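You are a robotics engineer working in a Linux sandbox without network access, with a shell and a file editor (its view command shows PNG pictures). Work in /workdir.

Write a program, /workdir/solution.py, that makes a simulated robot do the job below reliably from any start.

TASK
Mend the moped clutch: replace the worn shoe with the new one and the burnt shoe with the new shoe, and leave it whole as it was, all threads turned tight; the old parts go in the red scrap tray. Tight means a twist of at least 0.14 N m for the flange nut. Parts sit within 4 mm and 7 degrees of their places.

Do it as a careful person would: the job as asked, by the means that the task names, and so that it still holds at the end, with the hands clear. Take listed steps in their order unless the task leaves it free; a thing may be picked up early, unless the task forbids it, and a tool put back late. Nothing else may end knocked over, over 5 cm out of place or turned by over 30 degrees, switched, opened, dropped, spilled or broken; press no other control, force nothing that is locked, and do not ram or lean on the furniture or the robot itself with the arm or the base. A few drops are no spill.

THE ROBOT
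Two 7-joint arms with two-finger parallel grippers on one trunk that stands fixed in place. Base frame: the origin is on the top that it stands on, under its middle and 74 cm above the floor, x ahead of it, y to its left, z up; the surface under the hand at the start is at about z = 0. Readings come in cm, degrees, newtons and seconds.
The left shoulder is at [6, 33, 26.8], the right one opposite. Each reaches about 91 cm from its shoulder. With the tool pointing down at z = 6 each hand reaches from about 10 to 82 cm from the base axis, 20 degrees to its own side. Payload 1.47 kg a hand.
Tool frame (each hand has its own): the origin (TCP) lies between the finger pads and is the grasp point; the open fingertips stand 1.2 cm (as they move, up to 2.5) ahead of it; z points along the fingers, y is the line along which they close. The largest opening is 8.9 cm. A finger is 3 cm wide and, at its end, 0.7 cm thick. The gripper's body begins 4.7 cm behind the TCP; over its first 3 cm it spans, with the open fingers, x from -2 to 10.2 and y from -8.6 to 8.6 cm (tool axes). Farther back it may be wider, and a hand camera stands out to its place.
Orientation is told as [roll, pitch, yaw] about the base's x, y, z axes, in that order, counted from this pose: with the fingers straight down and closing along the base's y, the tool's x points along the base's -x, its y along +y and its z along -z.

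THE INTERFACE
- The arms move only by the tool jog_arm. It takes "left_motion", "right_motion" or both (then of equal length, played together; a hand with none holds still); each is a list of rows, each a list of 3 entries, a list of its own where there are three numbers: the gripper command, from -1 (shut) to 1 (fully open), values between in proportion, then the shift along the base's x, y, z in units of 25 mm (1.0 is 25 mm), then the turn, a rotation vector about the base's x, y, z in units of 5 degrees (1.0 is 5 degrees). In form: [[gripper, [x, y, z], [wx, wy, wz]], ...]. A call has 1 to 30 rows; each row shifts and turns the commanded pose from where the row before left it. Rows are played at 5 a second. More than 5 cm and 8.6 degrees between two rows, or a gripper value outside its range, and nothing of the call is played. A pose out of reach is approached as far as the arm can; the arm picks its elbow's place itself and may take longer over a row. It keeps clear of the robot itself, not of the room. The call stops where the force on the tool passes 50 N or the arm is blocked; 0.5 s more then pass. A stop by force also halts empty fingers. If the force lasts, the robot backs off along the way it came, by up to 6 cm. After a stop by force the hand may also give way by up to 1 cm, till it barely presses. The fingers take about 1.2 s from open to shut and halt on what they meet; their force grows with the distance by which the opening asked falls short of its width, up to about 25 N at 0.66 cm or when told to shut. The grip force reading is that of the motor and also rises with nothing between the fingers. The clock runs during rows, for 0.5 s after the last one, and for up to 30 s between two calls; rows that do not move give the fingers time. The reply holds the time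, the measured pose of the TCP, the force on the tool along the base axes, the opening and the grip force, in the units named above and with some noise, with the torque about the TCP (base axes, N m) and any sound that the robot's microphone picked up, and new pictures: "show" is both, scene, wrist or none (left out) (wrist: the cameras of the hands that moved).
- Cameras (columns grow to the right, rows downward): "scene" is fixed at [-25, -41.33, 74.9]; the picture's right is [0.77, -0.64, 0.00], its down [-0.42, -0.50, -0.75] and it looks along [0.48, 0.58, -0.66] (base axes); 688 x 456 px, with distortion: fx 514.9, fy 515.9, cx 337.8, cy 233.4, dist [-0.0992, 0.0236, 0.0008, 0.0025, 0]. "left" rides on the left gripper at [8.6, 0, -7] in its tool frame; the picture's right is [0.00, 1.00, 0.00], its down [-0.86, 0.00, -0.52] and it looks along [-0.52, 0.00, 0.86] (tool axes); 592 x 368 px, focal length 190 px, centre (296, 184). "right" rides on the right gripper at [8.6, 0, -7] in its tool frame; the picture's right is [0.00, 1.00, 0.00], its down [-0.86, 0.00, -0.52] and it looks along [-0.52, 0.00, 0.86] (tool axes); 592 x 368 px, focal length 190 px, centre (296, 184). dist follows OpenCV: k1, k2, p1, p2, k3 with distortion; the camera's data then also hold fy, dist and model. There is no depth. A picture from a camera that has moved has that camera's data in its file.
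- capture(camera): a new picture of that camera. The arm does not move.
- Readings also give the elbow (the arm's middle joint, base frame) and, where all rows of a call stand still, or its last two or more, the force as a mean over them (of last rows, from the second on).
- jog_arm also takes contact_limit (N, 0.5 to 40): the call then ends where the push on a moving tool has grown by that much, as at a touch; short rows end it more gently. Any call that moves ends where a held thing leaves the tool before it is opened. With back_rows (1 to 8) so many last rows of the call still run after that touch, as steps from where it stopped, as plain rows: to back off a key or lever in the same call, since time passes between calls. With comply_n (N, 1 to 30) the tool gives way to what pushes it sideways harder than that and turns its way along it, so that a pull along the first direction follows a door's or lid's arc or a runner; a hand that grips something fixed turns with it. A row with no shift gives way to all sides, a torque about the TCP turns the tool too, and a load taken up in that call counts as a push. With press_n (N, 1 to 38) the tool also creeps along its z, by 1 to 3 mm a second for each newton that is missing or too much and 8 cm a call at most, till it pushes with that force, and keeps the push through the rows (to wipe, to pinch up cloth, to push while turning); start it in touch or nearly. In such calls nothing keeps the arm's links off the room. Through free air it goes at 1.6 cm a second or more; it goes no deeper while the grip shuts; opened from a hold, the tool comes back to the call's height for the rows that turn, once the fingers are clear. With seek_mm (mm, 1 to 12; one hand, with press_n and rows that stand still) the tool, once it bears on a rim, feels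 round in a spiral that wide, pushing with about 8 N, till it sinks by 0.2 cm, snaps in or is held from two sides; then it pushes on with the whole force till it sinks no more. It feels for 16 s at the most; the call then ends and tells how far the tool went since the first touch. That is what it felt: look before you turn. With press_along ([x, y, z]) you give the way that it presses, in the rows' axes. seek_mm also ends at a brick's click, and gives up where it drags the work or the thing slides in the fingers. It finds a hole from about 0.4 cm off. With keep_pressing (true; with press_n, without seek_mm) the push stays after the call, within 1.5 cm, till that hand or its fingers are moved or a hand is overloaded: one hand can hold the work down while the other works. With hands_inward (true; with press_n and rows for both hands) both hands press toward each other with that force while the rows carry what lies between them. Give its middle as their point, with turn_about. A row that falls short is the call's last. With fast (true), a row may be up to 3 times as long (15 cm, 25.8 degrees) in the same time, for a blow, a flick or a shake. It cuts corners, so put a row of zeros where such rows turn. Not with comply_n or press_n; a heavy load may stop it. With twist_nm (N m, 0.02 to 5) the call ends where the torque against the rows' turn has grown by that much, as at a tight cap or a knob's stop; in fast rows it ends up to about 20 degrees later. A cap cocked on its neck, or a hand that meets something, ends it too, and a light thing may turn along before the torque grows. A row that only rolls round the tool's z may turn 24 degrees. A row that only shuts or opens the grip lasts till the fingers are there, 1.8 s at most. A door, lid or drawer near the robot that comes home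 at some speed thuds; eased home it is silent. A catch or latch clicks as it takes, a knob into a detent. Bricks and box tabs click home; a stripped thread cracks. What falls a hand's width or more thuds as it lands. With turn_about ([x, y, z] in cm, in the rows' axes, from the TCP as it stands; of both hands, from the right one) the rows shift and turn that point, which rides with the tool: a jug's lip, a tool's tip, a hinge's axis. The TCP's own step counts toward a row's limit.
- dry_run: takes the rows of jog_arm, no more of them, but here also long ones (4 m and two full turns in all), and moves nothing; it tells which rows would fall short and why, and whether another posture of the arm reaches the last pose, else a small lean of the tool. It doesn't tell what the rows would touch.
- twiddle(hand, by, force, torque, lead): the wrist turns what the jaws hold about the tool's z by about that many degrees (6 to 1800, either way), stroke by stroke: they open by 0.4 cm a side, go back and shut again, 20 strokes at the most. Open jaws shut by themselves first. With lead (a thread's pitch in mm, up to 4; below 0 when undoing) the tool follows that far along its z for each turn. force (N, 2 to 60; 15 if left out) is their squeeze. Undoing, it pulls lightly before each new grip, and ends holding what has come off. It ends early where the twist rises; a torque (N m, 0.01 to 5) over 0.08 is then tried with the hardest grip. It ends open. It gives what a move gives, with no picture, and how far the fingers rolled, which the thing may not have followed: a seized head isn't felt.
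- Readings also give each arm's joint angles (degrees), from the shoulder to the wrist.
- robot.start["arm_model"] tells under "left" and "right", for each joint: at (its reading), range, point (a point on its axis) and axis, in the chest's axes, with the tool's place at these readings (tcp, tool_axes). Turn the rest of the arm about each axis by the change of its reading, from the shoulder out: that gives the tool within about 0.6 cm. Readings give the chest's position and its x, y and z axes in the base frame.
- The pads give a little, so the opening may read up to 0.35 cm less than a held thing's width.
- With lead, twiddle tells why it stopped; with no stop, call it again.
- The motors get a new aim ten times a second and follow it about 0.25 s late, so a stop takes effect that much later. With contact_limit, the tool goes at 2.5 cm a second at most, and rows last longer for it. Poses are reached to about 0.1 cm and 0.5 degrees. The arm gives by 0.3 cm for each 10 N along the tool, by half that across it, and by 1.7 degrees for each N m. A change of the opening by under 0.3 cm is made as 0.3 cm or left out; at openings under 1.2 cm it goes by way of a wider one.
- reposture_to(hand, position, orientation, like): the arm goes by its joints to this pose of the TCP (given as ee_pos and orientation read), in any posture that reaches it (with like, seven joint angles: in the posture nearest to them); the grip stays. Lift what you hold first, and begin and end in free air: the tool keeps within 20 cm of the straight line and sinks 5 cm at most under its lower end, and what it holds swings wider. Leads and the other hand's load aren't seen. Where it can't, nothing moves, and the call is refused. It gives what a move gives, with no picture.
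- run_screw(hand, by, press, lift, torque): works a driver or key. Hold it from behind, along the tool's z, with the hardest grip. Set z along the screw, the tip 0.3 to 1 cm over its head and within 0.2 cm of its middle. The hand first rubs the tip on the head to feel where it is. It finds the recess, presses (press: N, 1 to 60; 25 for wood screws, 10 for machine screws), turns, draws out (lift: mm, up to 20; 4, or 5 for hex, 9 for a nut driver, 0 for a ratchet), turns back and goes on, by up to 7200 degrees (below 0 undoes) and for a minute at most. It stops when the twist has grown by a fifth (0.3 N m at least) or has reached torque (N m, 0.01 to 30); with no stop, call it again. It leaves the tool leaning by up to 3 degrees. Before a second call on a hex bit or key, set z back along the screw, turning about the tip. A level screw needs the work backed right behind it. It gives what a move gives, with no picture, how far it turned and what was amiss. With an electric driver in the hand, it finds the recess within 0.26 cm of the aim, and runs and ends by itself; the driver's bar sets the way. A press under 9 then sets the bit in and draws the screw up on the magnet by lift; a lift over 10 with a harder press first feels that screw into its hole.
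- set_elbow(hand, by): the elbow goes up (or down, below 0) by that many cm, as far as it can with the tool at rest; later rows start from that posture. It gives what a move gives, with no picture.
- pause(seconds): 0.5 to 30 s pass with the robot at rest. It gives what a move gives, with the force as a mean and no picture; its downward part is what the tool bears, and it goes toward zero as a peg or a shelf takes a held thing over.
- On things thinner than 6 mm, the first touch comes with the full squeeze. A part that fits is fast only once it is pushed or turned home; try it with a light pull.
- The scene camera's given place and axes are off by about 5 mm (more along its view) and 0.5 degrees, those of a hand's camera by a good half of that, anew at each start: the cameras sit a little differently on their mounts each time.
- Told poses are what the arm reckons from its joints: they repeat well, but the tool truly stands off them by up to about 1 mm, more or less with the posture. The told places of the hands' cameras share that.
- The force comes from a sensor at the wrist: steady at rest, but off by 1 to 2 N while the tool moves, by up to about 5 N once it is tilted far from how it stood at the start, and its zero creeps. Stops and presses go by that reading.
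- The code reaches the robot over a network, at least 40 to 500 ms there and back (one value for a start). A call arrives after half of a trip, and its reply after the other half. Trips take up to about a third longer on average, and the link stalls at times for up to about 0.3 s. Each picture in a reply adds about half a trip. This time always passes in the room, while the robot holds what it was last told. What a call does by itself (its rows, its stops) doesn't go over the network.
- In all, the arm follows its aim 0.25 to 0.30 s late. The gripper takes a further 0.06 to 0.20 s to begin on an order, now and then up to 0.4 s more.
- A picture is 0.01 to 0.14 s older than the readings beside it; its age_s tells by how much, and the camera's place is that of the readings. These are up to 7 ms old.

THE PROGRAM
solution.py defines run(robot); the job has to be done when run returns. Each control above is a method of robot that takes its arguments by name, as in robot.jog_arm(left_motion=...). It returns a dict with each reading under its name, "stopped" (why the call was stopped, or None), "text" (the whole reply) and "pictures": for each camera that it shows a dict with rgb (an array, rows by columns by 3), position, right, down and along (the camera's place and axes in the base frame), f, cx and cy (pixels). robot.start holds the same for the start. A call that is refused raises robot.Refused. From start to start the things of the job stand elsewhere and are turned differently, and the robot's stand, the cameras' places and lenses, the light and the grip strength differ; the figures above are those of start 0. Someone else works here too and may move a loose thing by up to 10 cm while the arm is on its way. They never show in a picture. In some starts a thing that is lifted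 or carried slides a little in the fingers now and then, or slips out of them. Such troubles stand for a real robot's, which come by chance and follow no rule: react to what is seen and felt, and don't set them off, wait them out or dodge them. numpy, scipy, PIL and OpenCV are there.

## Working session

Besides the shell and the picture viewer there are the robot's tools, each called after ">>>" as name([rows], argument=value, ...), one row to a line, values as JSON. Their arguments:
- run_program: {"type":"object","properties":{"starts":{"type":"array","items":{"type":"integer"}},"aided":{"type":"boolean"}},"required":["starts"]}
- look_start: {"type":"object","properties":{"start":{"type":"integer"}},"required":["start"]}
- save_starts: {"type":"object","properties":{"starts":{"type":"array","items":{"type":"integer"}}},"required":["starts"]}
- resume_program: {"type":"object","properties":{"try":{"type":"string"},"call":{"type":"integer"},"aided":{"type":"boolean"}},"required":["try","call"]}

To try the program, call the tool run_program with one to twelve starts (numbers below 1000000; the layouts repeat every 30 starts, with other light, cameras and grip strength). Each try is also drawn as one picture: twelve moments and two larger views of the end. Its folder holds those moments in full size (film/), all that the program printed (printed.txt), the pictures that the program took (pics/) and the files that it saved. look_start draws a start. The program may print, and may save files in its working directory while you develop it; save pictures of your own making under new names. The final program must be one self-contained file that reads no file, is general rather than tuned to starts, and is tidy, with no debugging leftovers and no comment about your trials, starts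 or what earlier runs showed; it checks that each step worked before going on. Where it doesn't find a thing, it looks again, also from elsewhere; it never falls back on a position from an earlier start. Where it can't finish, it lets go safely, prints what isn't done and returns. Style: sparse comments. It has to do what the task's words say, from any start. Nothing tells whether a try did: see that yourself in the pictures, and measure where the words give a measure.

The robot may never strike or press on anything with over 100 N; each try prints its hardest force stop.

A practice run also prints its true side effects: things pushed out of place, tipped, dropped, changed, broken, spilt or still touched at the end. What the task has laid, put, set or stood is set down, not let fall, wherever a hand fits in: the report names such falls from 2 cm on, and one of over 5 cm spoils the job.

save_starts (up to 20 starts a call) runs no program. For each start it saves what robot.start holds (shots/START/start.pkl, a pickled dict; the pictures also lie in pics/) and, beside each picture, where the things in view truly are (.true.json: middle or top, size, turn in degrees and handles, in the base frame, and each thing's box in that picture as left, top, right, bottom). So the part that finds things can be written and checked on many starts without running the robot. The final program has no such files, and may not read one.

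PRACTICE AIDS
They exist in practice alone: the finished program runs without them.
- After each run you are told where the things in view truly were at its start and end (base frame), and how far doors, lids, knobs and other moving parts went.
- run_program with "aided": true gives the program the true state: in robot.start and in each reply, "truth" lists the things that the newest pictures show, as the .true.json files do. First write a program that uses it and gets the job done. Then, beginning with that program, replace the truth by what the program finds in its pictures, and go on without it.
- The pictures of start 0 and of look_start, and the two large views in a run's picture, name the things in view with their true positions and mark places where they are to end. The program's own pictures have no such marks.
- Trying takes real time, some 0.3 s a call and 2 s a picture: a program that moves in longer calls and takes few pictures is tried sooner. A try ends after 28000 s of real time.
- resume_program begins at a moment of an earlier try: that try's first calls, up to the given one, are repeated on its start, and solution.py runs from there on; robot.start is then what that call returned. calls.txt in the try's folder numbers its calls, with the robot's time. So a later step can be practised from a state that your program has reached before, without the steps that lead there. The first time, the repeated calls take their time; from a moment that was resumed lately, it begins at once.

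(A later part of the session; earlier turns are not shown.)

```bash
cd /workdir && ls && wc -l src/*.py && cat ed.py mk3.sh final.sh && cat src/a_arm.py
```

```text
c1.py
devlib.py
dl.sh
e1.py
e10.py
e11.py
e12.py
e13.py
e14.py
e15.py
e16.py
e17.py
e18.py
e2.py
e3.py
e4.py
e5.py
e6.py
e7.py
e8.py
e9.py
ed.py
elib.py
final.sh
g1.py
g2.py
g3.py
geo.py
k1.py
k2.py
k3.py
lib.py
mk.sh
mk2.sh
mk3.sh
mont.py
o1.py
old
ortho.py
p1.py
p2.py
p3.py
p4.py
p5.py
pics
runs
se.py
shoes_list.txt
shots
show.py
solution.py
src
start0
t1.py
t10.py
t11.py
t12.py
t13.py
t14.py
t15.py
t16.py
t17.py
t18.py
t19.py
t2.py
t20.py
t21.py
t22.py
t3.py
t4.py
t5.py
t6.py
t7.py
t8.py
t9.py
truth.py
v
x1.py
x2.py
x3.py
x4.py
x5.py
xdrill.py
  316 src/a_arm.py
  464 src/b_vision.py
  152 src/c_bench.py
  514 src/d_worker.py
   98 src/dev.py
    8 src/dev0.py
  264 src/e_repair.py
   16 src/f_run.py
 1832 total
def sub(f,a,b):
    s=open(f).read(); assert s.count(a)==1,(f,a,s.count(a)); open(f,'w').write(s.replace(a,b))
def between(f,a,b,new):
    s=open(f).read(); i=s.index(a); j=s.index(b,i); open(f,'w').write(s[:i]+new+s[j:])
A,B,C,D,E=['/workdir/src/%s.py'%n for n in ('a_arm','b_vision','c_bench','d_worker','e_repair')]
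#!/bin/bash
# usage: mk3.sh last [run_folder state_number]
cd /workdir; cat src/a_arm.py src/b_vision.py src/c_bench.py src/d_worker.py src/e_repair.py src/dev.py > solution.py
echo "LAST = $1" >> solution.py
if [ -n "$2" ]; then f=runs/$2/state$(printf %02d $3).txt; echo "STATE = '$(tail -1 $f)'" >> solution.py; echo "resume $2 at call $(head -1 $f)"; else echo "STATE = None" >> solution.py; fi
python -c "import ast;ast.parse(open('/workdir/solution.py').read())"; python -m pyflakes solution.py 2>/dev/null
exit 0
#!/bin/bash
cd /workdir; cat src/a_arm.py src/b_vision.py src/c_bench.py src/d_worker.py src/e_repair.py src/f_run.py | grep -v '^ *note(' > solution.py
python -c "import ast;ast.parse(open('/workdir/solution.py').read())"; grep -n "note(\|fmt(" solution.py; wc -l solution.py
"""Replaces both shoes of the moped clutch with the left arm, guided by its hand camera.

Lengths are in cm, angles in degrees, and poses are 4 x 4 matrices in the base frame.
"""
import itertools
from contextlib import suppress
from functools import cached_property, partial

import cv2
import numpy as np
from scipy.ndimage import gaussian_filter1d
from scipy.sparse import csgraph, csr_matrix
from scipy.spatial import ConvexHull
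from scipy.spatial.distance import cdist
from scipy.spatial.transform import Rotation


class Mishap(Exception):
    """A step did not work out."""


class FellShort(Mishap):
    """The arm could not follow its path."""


class Dropped(Mishap):
    """The held part has left the fingers."""


# ---------------------------------------------------------------- poses

DOWN = np.diag([-1., 1., -1., 1.])
EYE = np.eye(4)
inv = np.linalg.inv
norm = np.linalg.norm


def spin(vector):
    T = np.eye(4)
    T[:3, :3] = cv2.Rodrigues(np.radians(np.array(vector, float)))[0]
    return T


def pose(x=0., y=0., z=0., yaw=0.):
    T = spin([0, 0, yaw])
    T[:3, 3] = x, y, z
    return T


def tool(x, y, z, yaw, pitch=0.):
    return pose(x, y, z, yaw) @ spin([0, pitch, 0]) @ DOWN


def nudge(six):
    return pose(*six[:3]) @ spin(six[3:])


def raised(T, by):
    return pose(z=by) @ T


def at_height(T, z):
    return raised(T, z - T[2, 3])


def apply(T, points):
    return np.asarray(points, float) @ T[:3, :3].T + T[:3, 3]


def wrap(angle, period=360):
    return (angle + period / 2) % period - period / 2


def polar(radius, angle, z=0.):
    a = np.radians(angle)
    return np.stack(np.broadcast_arrays(radius * np.cos(a), radius * np.sin(a), z), -1)


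def yaw_of(T):
    return np.degrees(np.arctan2(-T[0, 1], T[1, 1]))


def tilt_of(T):
    return np.degrees(np.arccos(np.clip(T[2, 2], -1, 1)))


def level(T):
    return pose(*T[:3, 3], yaw_of(T))


def apart(A, B):
    return norm(A[:2, 3] - B[:2, 3])


def difference(A, B):
    """Shift and rotation vector from A to B along the base axes."""
    return B[:3, 3] - A[:3, 3], np.degrees(cv2.Rodrigues(B[:3, :3] @ A[:3, :3].T)[0].ravel())


def line(A, B, step=2.5, turn=8.):
    shift, rotation = difference(A, B)
    n = int(max(1, np.ceil(norm(shift) / step), np.ceil(norm(rotation) / turn)))
    return [pose(*(A[:3, 3] + shift * k / n)) @ spin(rotation * k / n) @ pose(*-A[:3, 3]) @ A
            for k in range(1, n + 1)]


def angles_of(T):
    R = T @ DOWN
    return np.degrees([np.arctan2(R[2, 1], R[2, 2]), -np.arcsin(R[2, 0]), np.arctan2(R[1, 0], R[0, 0])])


# ---------------------------------------------------------------- the arm

OPEN = 8.9
WRIST = pose(z=-25)


def fingertip(width):
    return np.interp(width, [0, 2, 4, 6, OPEN], [2.48, 2.52, 2.45, 2.11, 1.25])


def finger_points(width, side):
    tip = fingertip(width)
    profile = [(0, tip), (.7, tip), (1.4, tip - 1), (2.1, -2.3), (3.1, -3.3), (4.2, -4.6), (0, -4.6)]
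    return np.array([(x, side * (width / 2 + y), z) for x in (-1.4, -.5, .5, 1.4) for y, z in profile])


def hand_points(width):
    """Points on the underside of the gripper, its camera and the wrist, in the tool frame."""
    body = [(x, y, -4.7) for x in np.linspace(-2, 10.2, 9) for y in np.linspace(-3, 3, 5)]
    wrist = [polar(5.2, np.arange(0, 360, 20), z) for z in (-9, -14, -19, -24, -29)]
    return np.vstack([finger_points(width, 1), finger_points(width, -1), body, [(10.5, -3, -9), (10.5, 3, -9)], *wrist])


class Arm:
    def __init__(self, robot, hand):
        self.robot, self.hand, self.reply = robot, hand, robot.start
        model = self.reply['arm_model'][hand]
        self.shoulder = (np.array(model['point'][0]) @ self.reply['chest axes'] + self.reply['chest position'])[:2]
        self.sense = np.sign(model['axis'][0][2])
        self.aim, self.opening, self.held_width = self.pose, self.width, 0

    def reading(self, name):
        return np.array(self.reply[f'{self.hand}_{name}'], float)

    @property
    def pose(self):
        roll, pitch, yaw = self.reading('orientation')
        return pose(*self.reading('ee_pos'), yaw) @ spin([0, pitch, 0]) @ spin([roll, 0, 0]) @ DOWN

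    @property
    def z(self):
        return self.reading('ee_pos')[2]

    @property
    def width(self):
        return float(self.reading('width'))

    # ---- postures

    def bearing(self, T):
        """Distance and direction from the shoulder."""
        x, y = T[:2, 3] - self.shoulder
        return np.hypot(x, y), np.degrees(np.arctan2(y, x))

    def roll(self, T):
        """The last joint's angle at T with the elbow upright."""
        return wrap(yaw_of(T) - self.bearing(T @ WRIST)[1] - 180)

    def over(self, T, z, roll=0, nearest=0):
        """The tool pointing down at height z over T, but no nearer to the shoulder than nearest."""
        reach, bearing = self.bearing(T)
        return tool(*self.shoulder + polar(max(reach, nearest), bearing)[:2], z, bearing + 180 + roll)

    def strain(self, T):
        """Grows as the wrist gets too near or far, straightens or bends sideways, and as the last joint nears its end."""
        wrist = T @ WRIST
        reach, bearing = self.bearing(wrist)
        forearm = pose(yaw=bearing) @ spin([0, 24 - 1.85 * wrist[2, 3], 0])
        outward, sideways, _ = T[:3, 2] @ forearm[:3, :3]
        return (1.2 * max(0, 22 - reach, reach - 67) ** 2 + 1200 * max(0, outward + .33) ** 2 + 15 * sideways ** 2
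                + (self.roll(T) / 105) ** 6)

    @property
    def wrist_flipped(self):
        return self.reading('joint angles')[5] < 0

    @property
    def swivel(self):
        """How far the arm is from its posture with the elbow upright."""
        joints = self.reading('joint angles')
        return max(abs(joints[2]), abs(joints[4]) - 60, 180 * self.wrist_flipped)

    # ---- moves

    def call(self, name, **arguments):
        """Runs a control and returns why it stopped, or ''."""
        self.reply = getattr(self.robot, name)(**arguments)
        stopped = self.reply['stopped'] or ''
        shift, rotation = difference(self.aim, self.pose)
        if stopped or norm(shift) > .3 or norm(rotation) > 1.5:
            self.aim = self.pose
        else:  # moving the aim part of the way to the reading works off a steady error without hunting
            self.aim = pose(*(self.aim[:3, 3] + .5 * shift)) @ spin(.4 * rotation) @ pose(*-self.aim[:3, 3]) @ self.aim
        if self.held_width and (self.width < min(.25, self.held_width / 2) or 'left the tool' in stopped):
            self.held_width = 0
            raise Dropped('a part slipped out of the fingers')
        return stopped

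    def rows(self, path):
        command = float(np.clip(2 * self.opening / OPEN - 1, -1, 1))
        steps = [difference(A, B) for A, B in zip([self.aim] + path, path)]
        return {self.hand + '_motion': [[command, (shift / 2.5).tolist(), (turn / 5).tolist()] for shift, turn in steps]}

    def play(self, path, **options):
        rows, self.aim = self.rows(path), path[-1]
        return self.call('jog_arm', **rows, **options)

    def follow(self, path, **options):
        """Plays a list of poses; True if a touch ended it."""
        catch_ups = 2
        while path:
            part, path = path[:30], path[30:]
            stopped = self.play(part, **options)
            if stopped and 'left the tool' not in stopped:
                if 'contact_limit' in options:
                    return True
                raise Mishap(f'the arm was stopped ({stopped})')
            gaps = [max(norm(shift), norm(rotation) / 4) for shift, rotation in (difference(self.pose, T) for T in part)]
            if gaps[-1] > 1 and (stopped or not options):
                note('   lag', gaps[-1], fmt(self.pose), self.reading('joint angles').round())
                k, catch_ups = int(np.argmin(gaps)), catch_ups - 1
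                if catch_ups < 0 or gaps[k] > 6:
                    raise FellShort('the arm did not get to its place')
                path = line(self.aim, part[k], .7, 3) + part[k + 1:] + path
        return False

    def reaches(self, path):
        try:
            reply = self.robot.dry_run(**self.rows(path[::-1][::int(np.ceil(len(path) / 30))][::-1]))
        except self.robot.Refused:
            return False
        return 'fall short' not in reply['text']

    def go(self, goal, step=2.5):
        self.follow(line(self.aim, goal, step))

    def settle(self, goal, within=.04, limit=10):
        for _ in range(5):
            shift, rotation = difference(self.pose, goal)
            if norm(shift[:2]) < within and abs(shift[2]) < .15 and norm(rotation) < .5:
                break
            if self.follow(line(self.aim, goal, .5, 3), contact_limit=limit):
                break

    def lower(self, goal, limit=3., step=.25):
        """Goes to goal, slowly at the end; True if it touched something on the way."""
        path = line(self.aim, goal, step)
        slow = min(len(path) - 1, 3)
        if slow:
            path = path[:-slow] + line(path[-slow - 1], goal, .1)
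        return self.follow(path, contact_limit=limit)

    def grip(self, opening):
        self.opening, self.held_width = opening, 0
        self.follow([self.aim] * 2)
        return self.width

    def reposture(self, goal):
        """Goes to goal and brings the elbow upright, in stages so that the hand keeps its place."""
        for stages in range(1 if self.wrist_flipped else int(self.swivel / 25) + 1, 0, -1):
            like = self.reading('joint angles')
            like[5] = abs(like[5])
            like[::2] += ([self.sense * self.bearing(goal @ WRIST)[1], 0, 0, self.roll(goal)] - like[::2]) / stages
            self.aim = goal
            try:
                self.call('reposture_to', hand=self.hand, position=goal[:3, 3].tolist(),
                          orientation=angles_of(goal).tolist(), like=like.tolist())
                note('   reposture', like.round(), self.reading('joint angles').round(), self.reply['stopped'])
            except self.robot.Refused as reason:
                self.aim = self.pose
                if stages == 1:
                    raise FellShort(f'the {self.hand} arm could not change its posture ({reason})')

    # ---- ways, given as reach, bearing, the tool's turn against the bearing, its lean and its height

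    def unfold(self, T):
        reach, bearing = self.bearing(T)
        last_joint = wrap(self.roll(T) + self.reading('joint angles')[6] - self.roll(self.pose))
        turn = last_joint + 180 + wrap(yaw_of(T) - bearing - last_joint - 180)
        return np.array([reach, bearing, turn, *difference(DOWN, inv(level(T)) @ T)[1], T[2, 3]])

    def fold(self, way):
        """The poses along a way."""
        T = np.tile(EYE, (len(way), 1, 1))
        yaws = Rotation.from_rotvec(np.outer(way[:, 1] + way[:, 2], [0, 0, 1]), degrees=True)
        T[:, :3, :3] = (yaws * Rotation.from_rotvec(way[:, 3:6], degrees=True)).as_matrix()
        T[:, :3, 3] = polar(way[:, 0], way[:, 1], way[:, 6]) + [*self.shoulder, 0]
        return T @ DOWN

    @staticmethod
    def spans(A, B):
        """Level distance and angle between stations of a way."""
        change = B - A
        return (np.hypot(change[..., 0], np.radians(change[..., 1]) * (A + B)[..., 0] / 2),
                abs(change[..., 1] + change[..., 2]) + norm(change[..., 3:6], axis=-1))

    def pace(self, way, step, turn=8.):
        """A way in even stages of at most that step (one, or one for each leg) and turn."""
        distance, angle = self.spans(way[:-1], way[1:])
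        times = np.r_[0, np.maximum(np.hypot(distance, np.diff(way[:, 6])) / step, angle / turn).cumsum()]
        stages = np.linspace(0, times[-1], int(times[-1]) + 2)
        return np.transpose([np.interp(stages, times, column) for column in way.T])

    def sweep(self, goal, step):
        return list(self.fold(self.pace(np.array([self.unfold(self.aim), self.unfold(goal)]), step))[1:])
```

```bash
cd /workdir && cat src/b_vision.py
```

```text
# ---------------------------------------------------------------- pictures

TINTS = {'yellow': (.5, .5, -1), 'orange': (1, -1, 0), 'blue': (-.8, -.2, 1), 'red': (1, -.5, -.5),
         'light': (.33, .33, .33), 'any': (0, 0, 0)}


def between(value, low, high, soft=.04):
    return np.clip(np.minimum(value - low, high - value) / (2 * soft) + .5, 0, 1)


class View:
    """A picture of the hand camera. mount is the error of the camera's told pose."""

    def __init__(self, picture, mount, hand, width):
        self.rgb = picture['rgb'].astype(np.float32)
        self.light = 255 * (self.rgb / 255) ** 1.6
        told = pose(*picture['position'])
        told[:3, :3] = np.transpose([picture['right'], picture['down'], picture['along']])
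        self.camera = told @ mount
        self.focal = picture['f']
        self.centre = np.array([picture['cx'], picture['cy']]) - .5
        self.size = np.array(self.rgb.shape[1::-1])
        self.fingers = self.cover([apply(hand, finger_points(width, side)) for side in (1, -1)], 2)
        self.fingers[int(.88 * self.size[1]):] = True
        self.colours = self.classify()

    def classify(self):
        red, green, blue = cv2.split(np.log(cv2.GaussianBlur(self.rgb, (0, 0), .6) + 4))
        r, b = red - green, blue - green
        greenish = (between(r, -.5, -.12) * between(b, -.4, .08) > .5) & ~self.fingers
        bright = green - np.median(green[greenish] if greenish.any() else green)
        if greenish.mean() > .05:  # the mat serves as a colour reference
            r, b = r - np.median(r[greenish]) - .25, b - np.median(b[greenish]) - .14
        colours = {'mat': between(r, -.5, -.13) * between(b, -.4, .04),
                   'yellow': between(r, -.1, .5) * between(b, -9, -.7),
                   'orange': between(r, .2, .85) * between(b, -9, -.15),
                   'red': between(r, .7, 9) * between(b, -.5, .4),
                   'blue': between(r, -9, -.15) * between(b, .2, 9),
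                   'brass': between(r, -.05, .4) * between(b, -9, -.14),
                   'grey': between(r, -.13, .15) * between(b, -.2, .2)}
        colours['light'] = colours['grey'] * between(bright, .4, 9, .15)
        colours['plain'] = between(r, -.13, .3) * between(b, -.35, .2)
        colours['bluish'] = between(b, .14, 9)
        return {name: (image * ~self.fingers).astype(np.float32) for name, image in colours.items()}

    def unlike(self, mask):
        """How far each pixel's colour is from the usual one within a mask, from 0 to 1."""
        shades = np.log(self.rgb + 4)
        usual = np.median(shades[mask & ~self.fingers], 0) if (mask & ~self.fingers).any() else 0
        return cv2.morphologyEx(between(norm(shades - usual, axis=2), .45, 99, .15), cv2.MORPH_CLOSE, np.ones((3, 3), np.uint8))

    def project(self, points):
        local = (points - self.camera[:3, 3]) @ self.camera[:3, :3]
        return self.focal * local[..., :2] / np.maximum(local[..., 2:], .5) + self.centre

    def ground(self, z):
        """The point at height z that each pixel looks at."""
        pixels = (np.indices(self.size).T - self.centre) / self.focal
        rays = np.dstack([pixels, np.ones(pixels.shape[:2])]) @ self.camera[:3, :3].T
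        return self.camera[:3, 3] + rays * (z - self.camera[2, 3]) / np.minimum(rays[..., 2:], -1e-3)

    def cover(self, solids, grow=1):
        """Mask of the pixels that convex point sets hide."""
        mask = np.zeros(self.rgb.shape[:2], np.uint8)
        for points in solids:
            cv2.fillConvexPoly(mask, cv2.convexHull(np.round(self.project(points)).astype(np.int32)), 1)
        return cv2.dilate(mask, np.ones((2 * grow + 1,) * 2, np.uint8)) > 0

    def sample(self, image, points):
        """An image's values at a two-dimensional array of points, 0 outside."""
        pixels = self.project(points).astype(np.float32)
        return cv2.remap(image, pixels[..., 0], pixels[..., 1], cv2.INTER_LINEAR)

    def match(self, edges, T, hidden, reach):
        """For each visible model point: the point, the picture's edge near it, its normal, and if there is one."""
        eye = apply(inv(T), self.camera[:3, 3])
        local, tangent, outward = edges[:, :3], edges[:, 3:6], edges[:, 6:9]
        pixels = self.project(apply(T, local))
        facing = ((eye - local) * outward).sum(1) / norm(eye - local, axis=1)
        seen = ((pixels > 3) & (pixels < self.size - 4)).all(1) & ((edges[:, 12] == 0) | (facing * edges[:, 12] > .03))
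        column, row = np.round(pixels[seen]).astype(int).T
        seen[seen] = ~hidden[row, column]
        local, pixels, tint = local[seen], pixels[seen], edges[seen, 9:12]
        if not seen.any():
            return local, pixels, pixels, seen[seen]
        along = self.project(apply(T, local + .01 * tangent[seen])) - pixels
        normal = along[:, ::-1] * [1, -1] / norm(along, axis=1)[:, None]
        normal *= np.sign(((self.project(apply(T, local + .01 * outward[seen])) - pixels) * normal).sum(1))[:, None]
        offsets = np.arange(-reach - 1, reach + 1.1, .5)
        grid = (pixels[:, None] + normal[:, None] * offsets[:, None]).astype(np.float32)
        profile = cv2.remap(self.light, grid[..., 0], grid[..., 1], cv2.INTER_CUBIC, borderMode=cv2.BORDER_REPLICATE)
        fall = profile[:, :-2] - profile[:, 2:]
        fall = np.where(tint.any(1)[:, None], (fall * tint[:, None]).sum(2), norm(fall, axis=2) / 1.7)
        before, peak, after = fall[:, :-2], fall[:, 1:-1], fall[:, 2:]
        strong = (peak >= before) & (peak >= after) & (peak > .8 + .03 * profile[:, 2:-2].mean(2))
        merit = np.where(strong, peak, 0) * np.exp(-.5 * (offsets[2:-2] / reach) ** 2)
        best = np.arange(len(local)), merit.argmax(1)
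        curve = np.minimum(before[best] - 2 * peak[best] + after[best], -1e-6)
        offset = offsets[2:-2][best[1]] + .25 * np.clip((before[best] - after[best]) / curve, -2, 2)
        return local, pixels + normal * offset[:, None], normal, merit[best] > 0


class Fit:
    """Fits the edges of a rigid group, given as (shape, offset) members, to pictures.

    spread is the leeway of the pose along and about its own axes; solids hide the edges that lie below their tops.
    """

    def __init__(self, members, views, start, spread, solids=(), reaches=(6, 4, 2.5, 1.5), mount_spread=(0,) * 6):
        spread = np.r_[spread, mount_spread, .25]
        free = np.flatnonzero(spread)
        state = np.zeros(13)
        pairs = [(view, shape, offset,
                  view.fingers | view.cover([s for s in solids if s[:, 2].max() > (start @ offset)[2, 3] + shape.top]))
                 for view in views for shape, offset in members]

        def placed(x):
            """Each member's pose as the camera would see it without the mount error x."""
            T, undo = start @ nudge(x[:6]), inv(nudge(x[6:12]))
            return [view.camera @ undo @ inv(view.camera) @ T @ offset for view, _, offset, _ in pairs]

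        def residuals(x):
            return np.concatenate([((pair[0].project(apply(T, local)) - edge) * normal).sum(1) + x[12]
                                   for pair, T, (local, edge, normal, _) in zip(pairs, placed(x), matches)])

        for reach in reaches:
            matches = [view.match(shape.edges(apply(inv(T), view.camera[:3, 3])), T, hidden, reach)
                       for (view, shape, _, hidden), T in zip(pairs, placed(state))]
            found = np.concatenate([match[3] for match in matches])
            for _ in range(3):
                error = residuals(state)
                J = np.transpose([(residuals(state + 1e-3 * np.eye(13)[k]) - error) / 1e-3 for k in free])
                weight = found / (1 + (error / (.3 * reach)) ** 2) ** 2 / (.25 * reach) ** 2
                normal_matrix = J.T @ (J * weight[:, None]) + np.diag(spread[free] ** -2)
                state[free] -= np.linalg.solve(normal_matrix, J.T @ (weight * error) + state[free] / spread[free] ** 2)
        self.pose, self.mount = start @ nudge(state[:6]), nudge(state[6:12])
        self.count = int((found & (abs(residuals(state)) < .8)).sum())
        self.share = self.count / max(len(found), 1)
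        self.good = self.share > members[0][0].share and self.count >= members[0][0].count


def spot(shape, view, area, height=0., cell=.3):
    """Poses within area (x0, x1, y0, y1) at which the picture has a shape's colours, as (score, pose), best first."""
    half = int(max(abs(points[:, :2]).max() for points, _, _ in shape.colours) / cell * 1.42) + 1
    xs, ys = (np.arange(low - half * cell, high + (half + 1) * cell, cell) for low, high in (area[:2], area[2:]))
    grid = np.stack(np.meshgrid(xs, ys, [height], indexing='ij'), -1)[:, :, 0]
    layers = [view.sample(view.colours[colour], grid + [0, 0, points[0, 2]]) for points, colour, _ in shape.colours]
    yaws = np.arange(0, shape.period, shape.yaw_step)
    scores = np.zeros((len(yaws), len(xs), len(ys)), np.float32)
    for score, yaw in zip(scores, yaws):
        for layer, (points, _, weight) in zip(layers, shape.colours):
            kernel = np.zeros((2 * half + 1,) * 2, np.float32)
            cells = np.round(apply(pose(yaw=yaw), points)[:, :2] / cell).astype(int) + half
            np.add.at(kernel, tuple(cells.T), weight / len(points))
            score += cv2.filter2D(layer, -1, kernel, borderType=cv2.BORDER_CONSTANT)
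    scores, grid = scores[:, half:-half, half:-half], grid[half:-half, half:-half]
    best, found = scores.max(0), []
    while len(found) < 4 and best.max() > shape.score:
        i, j = np.unravel_index(best.argmax(), best.shape)
        found.append((float(best[i, j]), pose(*grid[i, j], yaws[scores[:, i, j].argmax()])))
        best[norm(grid - grid[i, j], axis=2) < shape.spacing] = 0
    return found


def match_outline(shape, views, evidence, near, reach, floor, tilt):
    """The pose, within 45 degrees of a tilt, at which a shape covers most evidence, and how well (about 1 at best).

    evidence holds, for each view, an image for each of the shape's hues.
    """
    rng = np.random.default_rng(0)
    skin, normals = (shape.skin[0] - shape.middle).astype(np.float32), shape.skin[1].astype(np.float32)
    hue, size = shape.hue_at(shape.skin[0]), norm(skin, axis=1).mean()

    def scores(turns, places, blurred, n):
        R = turns.as_matrix().astype(np.float32).transpose(0, 2, 1)
        points, outward, total = skin[:n] @ R + places[:, None].astype(np.float32), normals[:n] @ R, 0
        for view, images in zip(views, blurred):
            sight = view.camera[:3, 3] - places
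            facing = (outward @ (sight / norm(sight, axis=1)[:, None])[..., None].astype(np.float32))[..., 0]
            for k, image in enumerate(images):
                mine = hue[:n] == k
                total += 4 * (np.maximum(facing[:, mine], 0) * view.sample(image, points[:, mine])).sum(1) / n / len(views)
        ground, z = floor.under(points, 0), points[..., 2]
        sunk = np.clip(ground - z - .2 * (ground > 0), 0, .5).mean(1) + np.maximum(-z.min(1), 0)
        afloat = np.maximum((z - floor.under(points, 1)).min(1) - .2, 0)
        steady = np.exp(60 * ((R[:, :, 2] @ shape.rests.T).max(1) - 1))
        ruled_out = (abs(np.degrees(np.arccos(np.clip(R[:, 2, 2], -1, 1))) - tilt) > 45) | (floor.hill(places) > 2)
        return total - .5 * sunk - .1 * afloat + .06 * steady * (ground.max(1) < 1) - ruled_out

    step = max(.4, reach / 70)
    xs, ys = (np.arange(-reach, reach + step, step) + centre for centre in apply(near, shape.middle)[:2])
    grid = np.stack(np.meshgrid(xs, ys, np.arange(.5, 11, .5), indexing='ij'), -1).reshape(len(xs), -1, 3)
    hull = np.mean([view.sample(cv2.GaussianBlur(np.max(images, 0), (0, 0), 2 * size), grid)
                    for view, images in zip(views, evidence)], 0)
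    above = grid[..., 2] - floor.under(grid, 4)
    weight = np.exp(12 * (hull - (floor.hill(grid) > 2.)) - .5 * np.maximum(above - size, 0), dtype=float).ravel()
    places = grid.reshape(-1, 3)[rng.choice(weight.size, 4000 if tilt == 90 else 2500, p=weight / weight.sum())]
    places += rng.normal(0, .25 * size, places.shape)
    turns = Rotation.from_euler('zxz', rng.uniform([0, tilt - 35, 0], [360, tilt + 35, 360], places.shape), degrees=True)
    for stage in range(8):
        scale, n = .75 ** stage, int(80 * 1.42 ** stage)
        blurred = [[cv2.GaussianBlur(image, (0, 0), .6 + size * scale) for image in images] for images in evidence]
        best = scores(turns, places, blurred, n)
        keep = np.argsort(-best)[:len(best) // 2]
        turns, places, best = turns[keep], places[keep], best[keep]
        for _ in range(6 + 7 * stage):
            stride = scale * rng.random((len(best), 1))
            new_turns = Rotation.from_rotvec(rng.normal(0, .35, places.shape) * stride) * turns
            new_places = places + rng.normal(0, .2 * size, places.shape) * stride
            score = scores(new_turns, new_places, blurred, n)
            better = score > best
            turns = Rotation.from_quat(np.where(better[:, None], new_turns.as_quat(), turns.as_quat()))
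            places, best = np.where(better[:, None], new_places, places), np.maximum(score, best)
    k = best.argmax()
    return pose(*places[k]) @ spin(turns[k].as_rotvec(degrees=True)) @ pose(*-shape.middle), float(best[k])


# ---------------------------------------------------------------- shapes

def edge(points, tangent, outward, tint, facing=0):
    """Edge points; the tint falls in the outward direction. facing 1 or -1: only seen from outside or inside."""
    n = len(points)
    return np.c_[points, np.broadcast_to(tangent, (n, 3)), np.broadcast_to(outward, (n, 3)),
                 np.tile([*TINTS[tint], facing], (n, 1))]


def arc(radius, first, last, z, n, tint, sign=1, facing=0, centre=(0, 0, 0)):
    angles = first + (last - first) * (np.arange(n) + .5) / n
    return edge(polar(radius, angles, z) + centre, polar(1, angles + 90), polar(sign, angles), tint, facing * sign)


def outline(corners, z, n, tint, sign=1, facing=0, closed=True):
    corners = np.c_[np.array(corners)[:, :2], np.full(len(corners), z)]
    sides = list(zip(corners, np.roll(corners, -1, 0)))[:None if closed else -1]
    return np.vstack([edge(a + np.outer((np.arange(n) + 1) / (n + 1), b - a), (b - a) / norm(b - a),
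                           sign * np.cross(b - a, [0, 0, 1]) / norm(b - a), tint, facing * sign) for a, b in sides])


def oblong(x, y, z=0.):
    return np.array([(x, -y, z), (x, y, z), (-x, y, z), (-x, -y, z)], float)


def ring(radius, z=0., n=24, centre=(0, 0, 0)):
    return polar(radius, np.arange(n) * 360 / n, z) + centre


def border(corners, n=8):
    return np.vstack([np.linspace(a, b, n, endpoint=False) for a, b in zip(corners, np.roll(corners, -1, 0))])


def prism(corners, bottom, top):
    return np.vstack([corners * [1, 1, 0] + [0, 0, z] for z in (bottom, top)])


def sector(inner, outer, first, last):
    return polar(np.array([[inner], [outer]]), np.linspace(first, last, 4)).reshape(-1, 3)


class Grip:
    """A pose of the tool in a part's frame, the width that it meets, and how far the fingers open for it."""

    def __init__(self, T, width, opening, cost=0.):
        self.pose, self.width, self.opening, self.cost = T, width, opening, cost

    @cached_property
    def hand(self):
        """The hand's points in the tool frame, with the fingers open and shut."""
        return np.vstack([hand_points(self.opening), hand_points(self.width)])


class Shape:
    """A kind of thing: its edges, its colours as (points, colour, weight), and the convex solids that it is made of.

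    A loose one has grips for when it lies upright, and pinches (point, closing axis, width) for when it does not.
    It comes clear of its seat at rise, goes in with a force of push, and is home within that distance of the seat.
    When it is being turned upright, it may be let go as high as fall; slope limits how far its own x axis and the
    fingers' closing line may then be off level.
    """
    period, yaw_step, spacing, score = 360, 6, 5., .6
    share, count, fall, slope = .5, 30, 1.2, 1.
    lines, underside, covers, hues, lookalikes = None, None, [], ['plain'], [EYE]
    grips, seated_grips = [], None

    @property
    def top(self):
        """Solids that rise above this height can hide the edges."""
        return max(self.lines[:, 2].max() + .6, 1.3)

    @cached_property
    def skin(self):
        """Points spread over the surface, in random order, and their outward normals."""
        rng, hulls = np.random.default_rng(0), [ConvexHull(solid) for solid in self.solids]
        faces = np.vstack([hull.points[hull.simplices] for hull in hulls])
        areas = norm(np.cross(faces[:, 1] - faces[:, 0], faces[:, 2] - faces[:, 0]), axis=1).cumsum()
        chosen = rng.permutation(np.searchsorted(areas, np.linspace(0, areas[-1], 1500, endpoint=False)))
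        points = (faces[chosen] * rng.dirichlet((1, 1, 1), len(chosen))[..., None]).sum(1)
        normals = np.vstack([hull.equations[:, :3] for hull in hulls])[chosen]
        beyond = np.c_[points + .03 * normals, np.ones(len(points))]
        outside = np.all([(beyond @ hull.equations.T).max(1) > 0 for hull in hulls], 0)
        return points[outside], normals[outside]

    @cached_property
    def points(self):
        return np.vstack(self.solids + [self.skin[0][:60]])

    @cached_property
    def middle(self):
        return self.skin[0].mean(0)

    @cached_property
    def rests(self):
        """The directions that can point up while it lies on a level top."""
        planes = ConvexHull(self.points).equations
        feet = self.middle - planes[:, :3] * (planes @ [*self.middle, 1])[:, None]
        return -planes[(feet @ planes[:, :3].T + planes[:, 3]).max(1) < 1e-3, :3]

    def hue_at(self, points):
        return np.zeros(len(points), int)

    def edges(self, eye):
        return self.lines if eye[2] > 0 or self.underside is None else self.underside


class Plate(Shape):
    period, hues = 180, ['brass']
    bolts = oblong(4.1, 5.9)
    lines = np.vstack([outline(oblong(5.18, 7.), .77, 30, 'yellow', facing=-1),
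                       outline(oblong(5.18, 7.), 0, 30, 'yellow', facing=1)]
                      + [outline(ring(.56, n=6, centre=bolt), z, 3, 'yellow', -1, facing)
                         for bolt in bolts for z, facing in ((1.22, -1), (.77, 1))])
    colours = [(border(oblong(4.7, 6.6, .8))[abs(border(oblong(4.7, 6.6))[:, 1]) > 4], 'yellow', .7),
               (border(oblong(6.6, 8.2)), 'mat', .5), (ring(3., .8), 'mat', -.5)]
    solids = [prism(oblong(5.2, 7), 0, .8)]
    covers = [prism(ring(5.7), 2.8, 7), prism(ring(1.6), 7, 9.9)]
    score, share = .55, .65


class Carrier(Shape):
    solids = ([prism(ring(4.75), 2.8, 3.5), prism(ring(.85), 3.5, 6.6), prism(ring(.6), 6.6, 9.9)]
              + [prism(ring(.56, n=6, centre=bolt), 0, 1.25) for bolt in Plate.bolts])


class Tray(Shape):
    period, spacing, hues = 180, 10., ['red']
    lines = outline(oblong(9.4, 7.4), 2.5, 26, 'red', facing=-1)
    colours = [(np.vstack([border(oblong(9.2, 7.2, 2.)), border(oblong(8.4, 6.4, 2.))]), 'red', .6),
               (border(oblong(11., 9., 2.)), 'mat', .4), (border(oblong(10.3, 8.3, 2.)), 'red', -.4)]
    solids = [prism(oblong(9.6, 7.6), 0, .4)] + [prism(oblong(*half) + side * np.array(middle), 0, 2.5)
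                                                 for half, middle in (((.3, 7.6), (9.3, 0, 0)), ((9.6, .3), (0, 7.3, 0)))
                                                 for side in (1, -1)]
    share = .7


PIVOT = np.array([3.7, 0, 0])
POSTS = polar(3.7, np.array([37.5, 132.5]))


def shoe_edges(tint):
    return np.vstack([arc(2.51, 3, 150, 1.83, 40, tint, -1), arc(4.89, 2, 21, 1.83, 6, tint),
                      arc(1.18, 180, 360, 1.83, 20, tint, centre=PIVOT),
                      arc(.39, 0, 360, 1.83, 14, tint, -1, centre=PIVOT),
                      outline(polar(np.array([4.5, 2.5]), 152.6), 1.83, 10, tint, closed=False)])


def shoe_solids(radius):
    corners = [sector(2.5, radius, a, a + 32) for a in (24, 56, 88, 120)]
    corners += [sector(2.5, 4.88, 0, 24), ring(1.18, n=10, centre=PIVOT)]
    return [prism(c, 0, 1.85) for c in corners] + [prism(ring(.25, n=6, centre=post), 1.8, 2.8) for post in POSTS]


class Shoe(Shape):
    lines = np.vstack([shoe_edges('light'), arc(4.46, 27, 146, 1.81, 40, 'light'), arc(5.17, 27, 146, 1.8, 40, 'orange'),
                       outline(polar(np.array([4.5, 5.2]), 23.6), 1.8, 3, 'orange', closed=False),
                       outline(polar(np.array([5.2, 4.5]), 148.7), 1.8, 3, 'orange', closed=False)])
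    underside = lines * (np.arange(13) != 2)
    face = polar(np.array([[3.], [3.9]]), np.arange(-10, 150, 8), 1.8).reshape(-1, 3)
    around = np.vstack([polar(6., np.arange(0, 160, 12), 1.8), polar(1.6, np.arange(30, 150, 20), 1.8),
                        polar(3.7, np.array([-32, 166]), 1.8)])
    colours = [(polar(4.83, np.arange(28, 146, 5), 1.8), 'orange', .4), (face, 'light', .35),
               (around, 'light', -.25), (around, 'mat', .25)]
    solids = shoe_solids(5.18)
    share, play, hues = .7, (.3, .15, .3, 1, 3, 3), ['plain', 'orange']
    rise, push, home, seated_grips = 2.2, 4.5, .35, 3
    grips = [Grip(tool(*polar(3.7, angle, .75 + .024 * abs(lean)), angle + side) @ spin([0, lean, 0]) @ pose(z=-2),
                  3., 4.1, .8 * abs(lean) + .06 * abs(angle - 85))
             for lean in (0, 10, -10, 18, -18, 26, -26) for side in (90, -90)
             for angle in (85, 73, 97, 61, 109, 49, 121, 37, 133)]
    pinches = ([(polar(3.7, angle, .9), polar(1, angle), 2.75) for angle in range(20, 150, 15)]
               + [(PIVOT + [0, 0, .9], polar(1, angle), 2.4) for angle in (-20, 0, 20)]
               + [(polar(3.7, angle, .9), (0, 0, 1), 1.8) for angle in (0, 70, 85, 100)])

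    def hue_at(self, points):
        return (norm(points[:, :2], axis=1) > 4.5) & (points[:, 1] > .44 * points[:, 0]) & (len(self.hues) > 1)


class OldShoe(Shoe):
    lines = np.vstack([shoe_edges('any'), arc(4.92, 27, 146, 1.8, 40, 'any')])
    underside = lines * (np.arange(13) != 2)
    colours = [(Shoe.face, 'grey', .65), (Shoe.around, 'grey', -.35), (Shoe.around, 'mat', .35)]
    solids = shoe_solids(4.95)
    share, hues = .6, ['plain']


class Spring(Shape):
    period, spacing, count, hues = 180, 2.5, 20, ['bluish']
    eyes = np.array([(2.5, 0, 0), (-2.5, 0, 0)])
    lines = np.vstack([np.vstack([arc(.54, first, first + 280, .16, 14, 'blue', centre=eye),
                                  arc(.31, 0, 360, .16, 12, 'blue', -1, centre=eye)])
                       for eye, first in zip(eyes, (-140, 40))])
    colours = [(np.array([(x, y, .55) for x in np.linspace(-1.2, 1.2, 9) for y in (-.25, 0, .25)]), 'blue', .6),
               (np.vstack([ring(.42, .15, 8, eye) for eye in eyes]), 'blue', .4),
               (border(oblong(3.6, 1.1, .5)), 'blue', -.8)]
    lookalikes = [pose(z=.54) @ spin([roll, 0, 0]) @ pose(z=-.54) for roll in range(0, 360, 45)]
    solids = ([prism(polar(.56, np.arange(22.5, 360, 45)), -1.45, 1.45)[:, ::-1] + [0, 0, .52]]
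              + [prism(ring(.54, n=10, centre=eye), 0, .18) for eye in eyes])
    play = (.2, .1, .1, 1, 2, 1.5)
    rise, push, home, fall, slope = 1.4, 2.5, .45, .1, .3
    grips = [Grip(pose(yaw=yaw) @ tool(1.9, 0, 2.72, 0), 1.04, 1.9) for yaw in (0, 180)]
    pinches = ([((x, 0, .54), polar(1, angle)[::-1], 1.04) for x in (0, 1.5, -1.5) for angle in range(0, 180, 15)]
               + [((0, 0, .1), (1, 0, 0), 6.05)])

    def edges(self, eye):
        side = np.cross([1, 0, 0], eye - [0, 0, .56])
        side /= norm(side)
        axis = np.linspace([-1.1, 0, .56], [1.1, 0, .56], 10)
        return np.vstack([self.lines] + [edge(axis + .48 * s, [1, 0, 0], s, 'blue') for s in (side, -side)])


class Nut(Shape):
    period, yaw_step, spacing, count, score, hues = 60, 15, 2.5, 14, .5, ['brass']
    lines = np.vstack([outline(ring(.99, n=6), 1.28, 4, 'yellow', facing=-1),
                       arc(.48, 0, 360, 1.28, 16, 'yellow', -1), arc(1.08, 0, 360, .1, 30, 'yellow', facing=1)])
    underside = np.vstack([arc(1.08, 0, 360, 0, 30, 'yellow'), arc(.48, 0, 360, 0, 16, 'yellow', -1)])
    lookalikes = [pose(yaw=yaw) for yaw in (0, 20, 40)]
    colours = [(ring(.72, 1.28, 12), 'brass', .65), (ring(2.1, .6), 'mat', .35), (ring(2.1, .6), 'brass', -.6)]
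    solids = [prism(ring(1.08, n=12), 0, .25), prism(ring(.99, n=6), .25, 1.3)]
    play = (.15, .1, .1, .3, 1, 1)
    rise, push, home = 1.05, 3., .22
    grips = [Grip(tool(0, 0, 2.8, yaw), 1.68, 3.2) for yaw in range(0, 360, 60)]
    pinches = [((0, 0, .65), polar(1, angle), 2.) for angle in range(0, 180, 15)]


class Bell(Shape):
    period, spacing, count = 60, 8., 50
    holes = polar(3.6, np.arange(30, 360, 60))
    lines = np.vstack([arc(5.57, 0, 360, 3.36, 120, 'any', facing=-1), arc(5.65, 0, 360, 0, 80, 'any', facing=1)]
                      + [arc(.81, 0, 360, 3.38, 16, 'light', -1, centre=hole) for hole in holes])
    underside = np.vstack([arc(5.65, 0, 360, 0, 80, 'any'), arc(5.33, 0, 360, 0, 80, 'light', -1)])
    lookalikes = [pose(yaw=yaw) for yaw in (0, 20, 40)]
    colours = [(np.vstack([ring(5., 3.4), polar(3.6, np.arange(0, 360, 60), 3.4)]), 'light', .7),
               (holes + [0, 0, 3.4], 'light', -.3), (ring(6.8, 3.4), 'mat', .3), (ring(6.4, 3.4), 'light', -.4)]
    solids = [prism(ring(5.65), 0, 3.4), prism(ring(1.56, n=12), 3.4, 5.)]
    play = (.2, .15, .3, 1, 2, 3)
    rise, push, home = 6.8, 7., .3
    grips = [Grip(tool(0, 0, 6.05, yaw), 3.1, 4.6) for yaw in range(0, 360, 30)]
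    pinches = ([((0, 0, 4.7), polar(1, angle), 3.1) for angle in range(0, 180, 15)]
               + [(polar(4.8, angle, 1.7), (0, 0, 1), 3.4) for angle in range(0, 360, 30)]
               + [(polar(5.45, angle, 1.1), polar(1, angle), .5) for angle in range(0, 360, 30)])


PLATE, CARRIER, TRAY = Plate(), Carrier(), Tray()
SHOE, OLD_SHOE, SPRING, NUT, BELL = Shoe(), OldShoe(), Spring(), Nut(), Bell()
```

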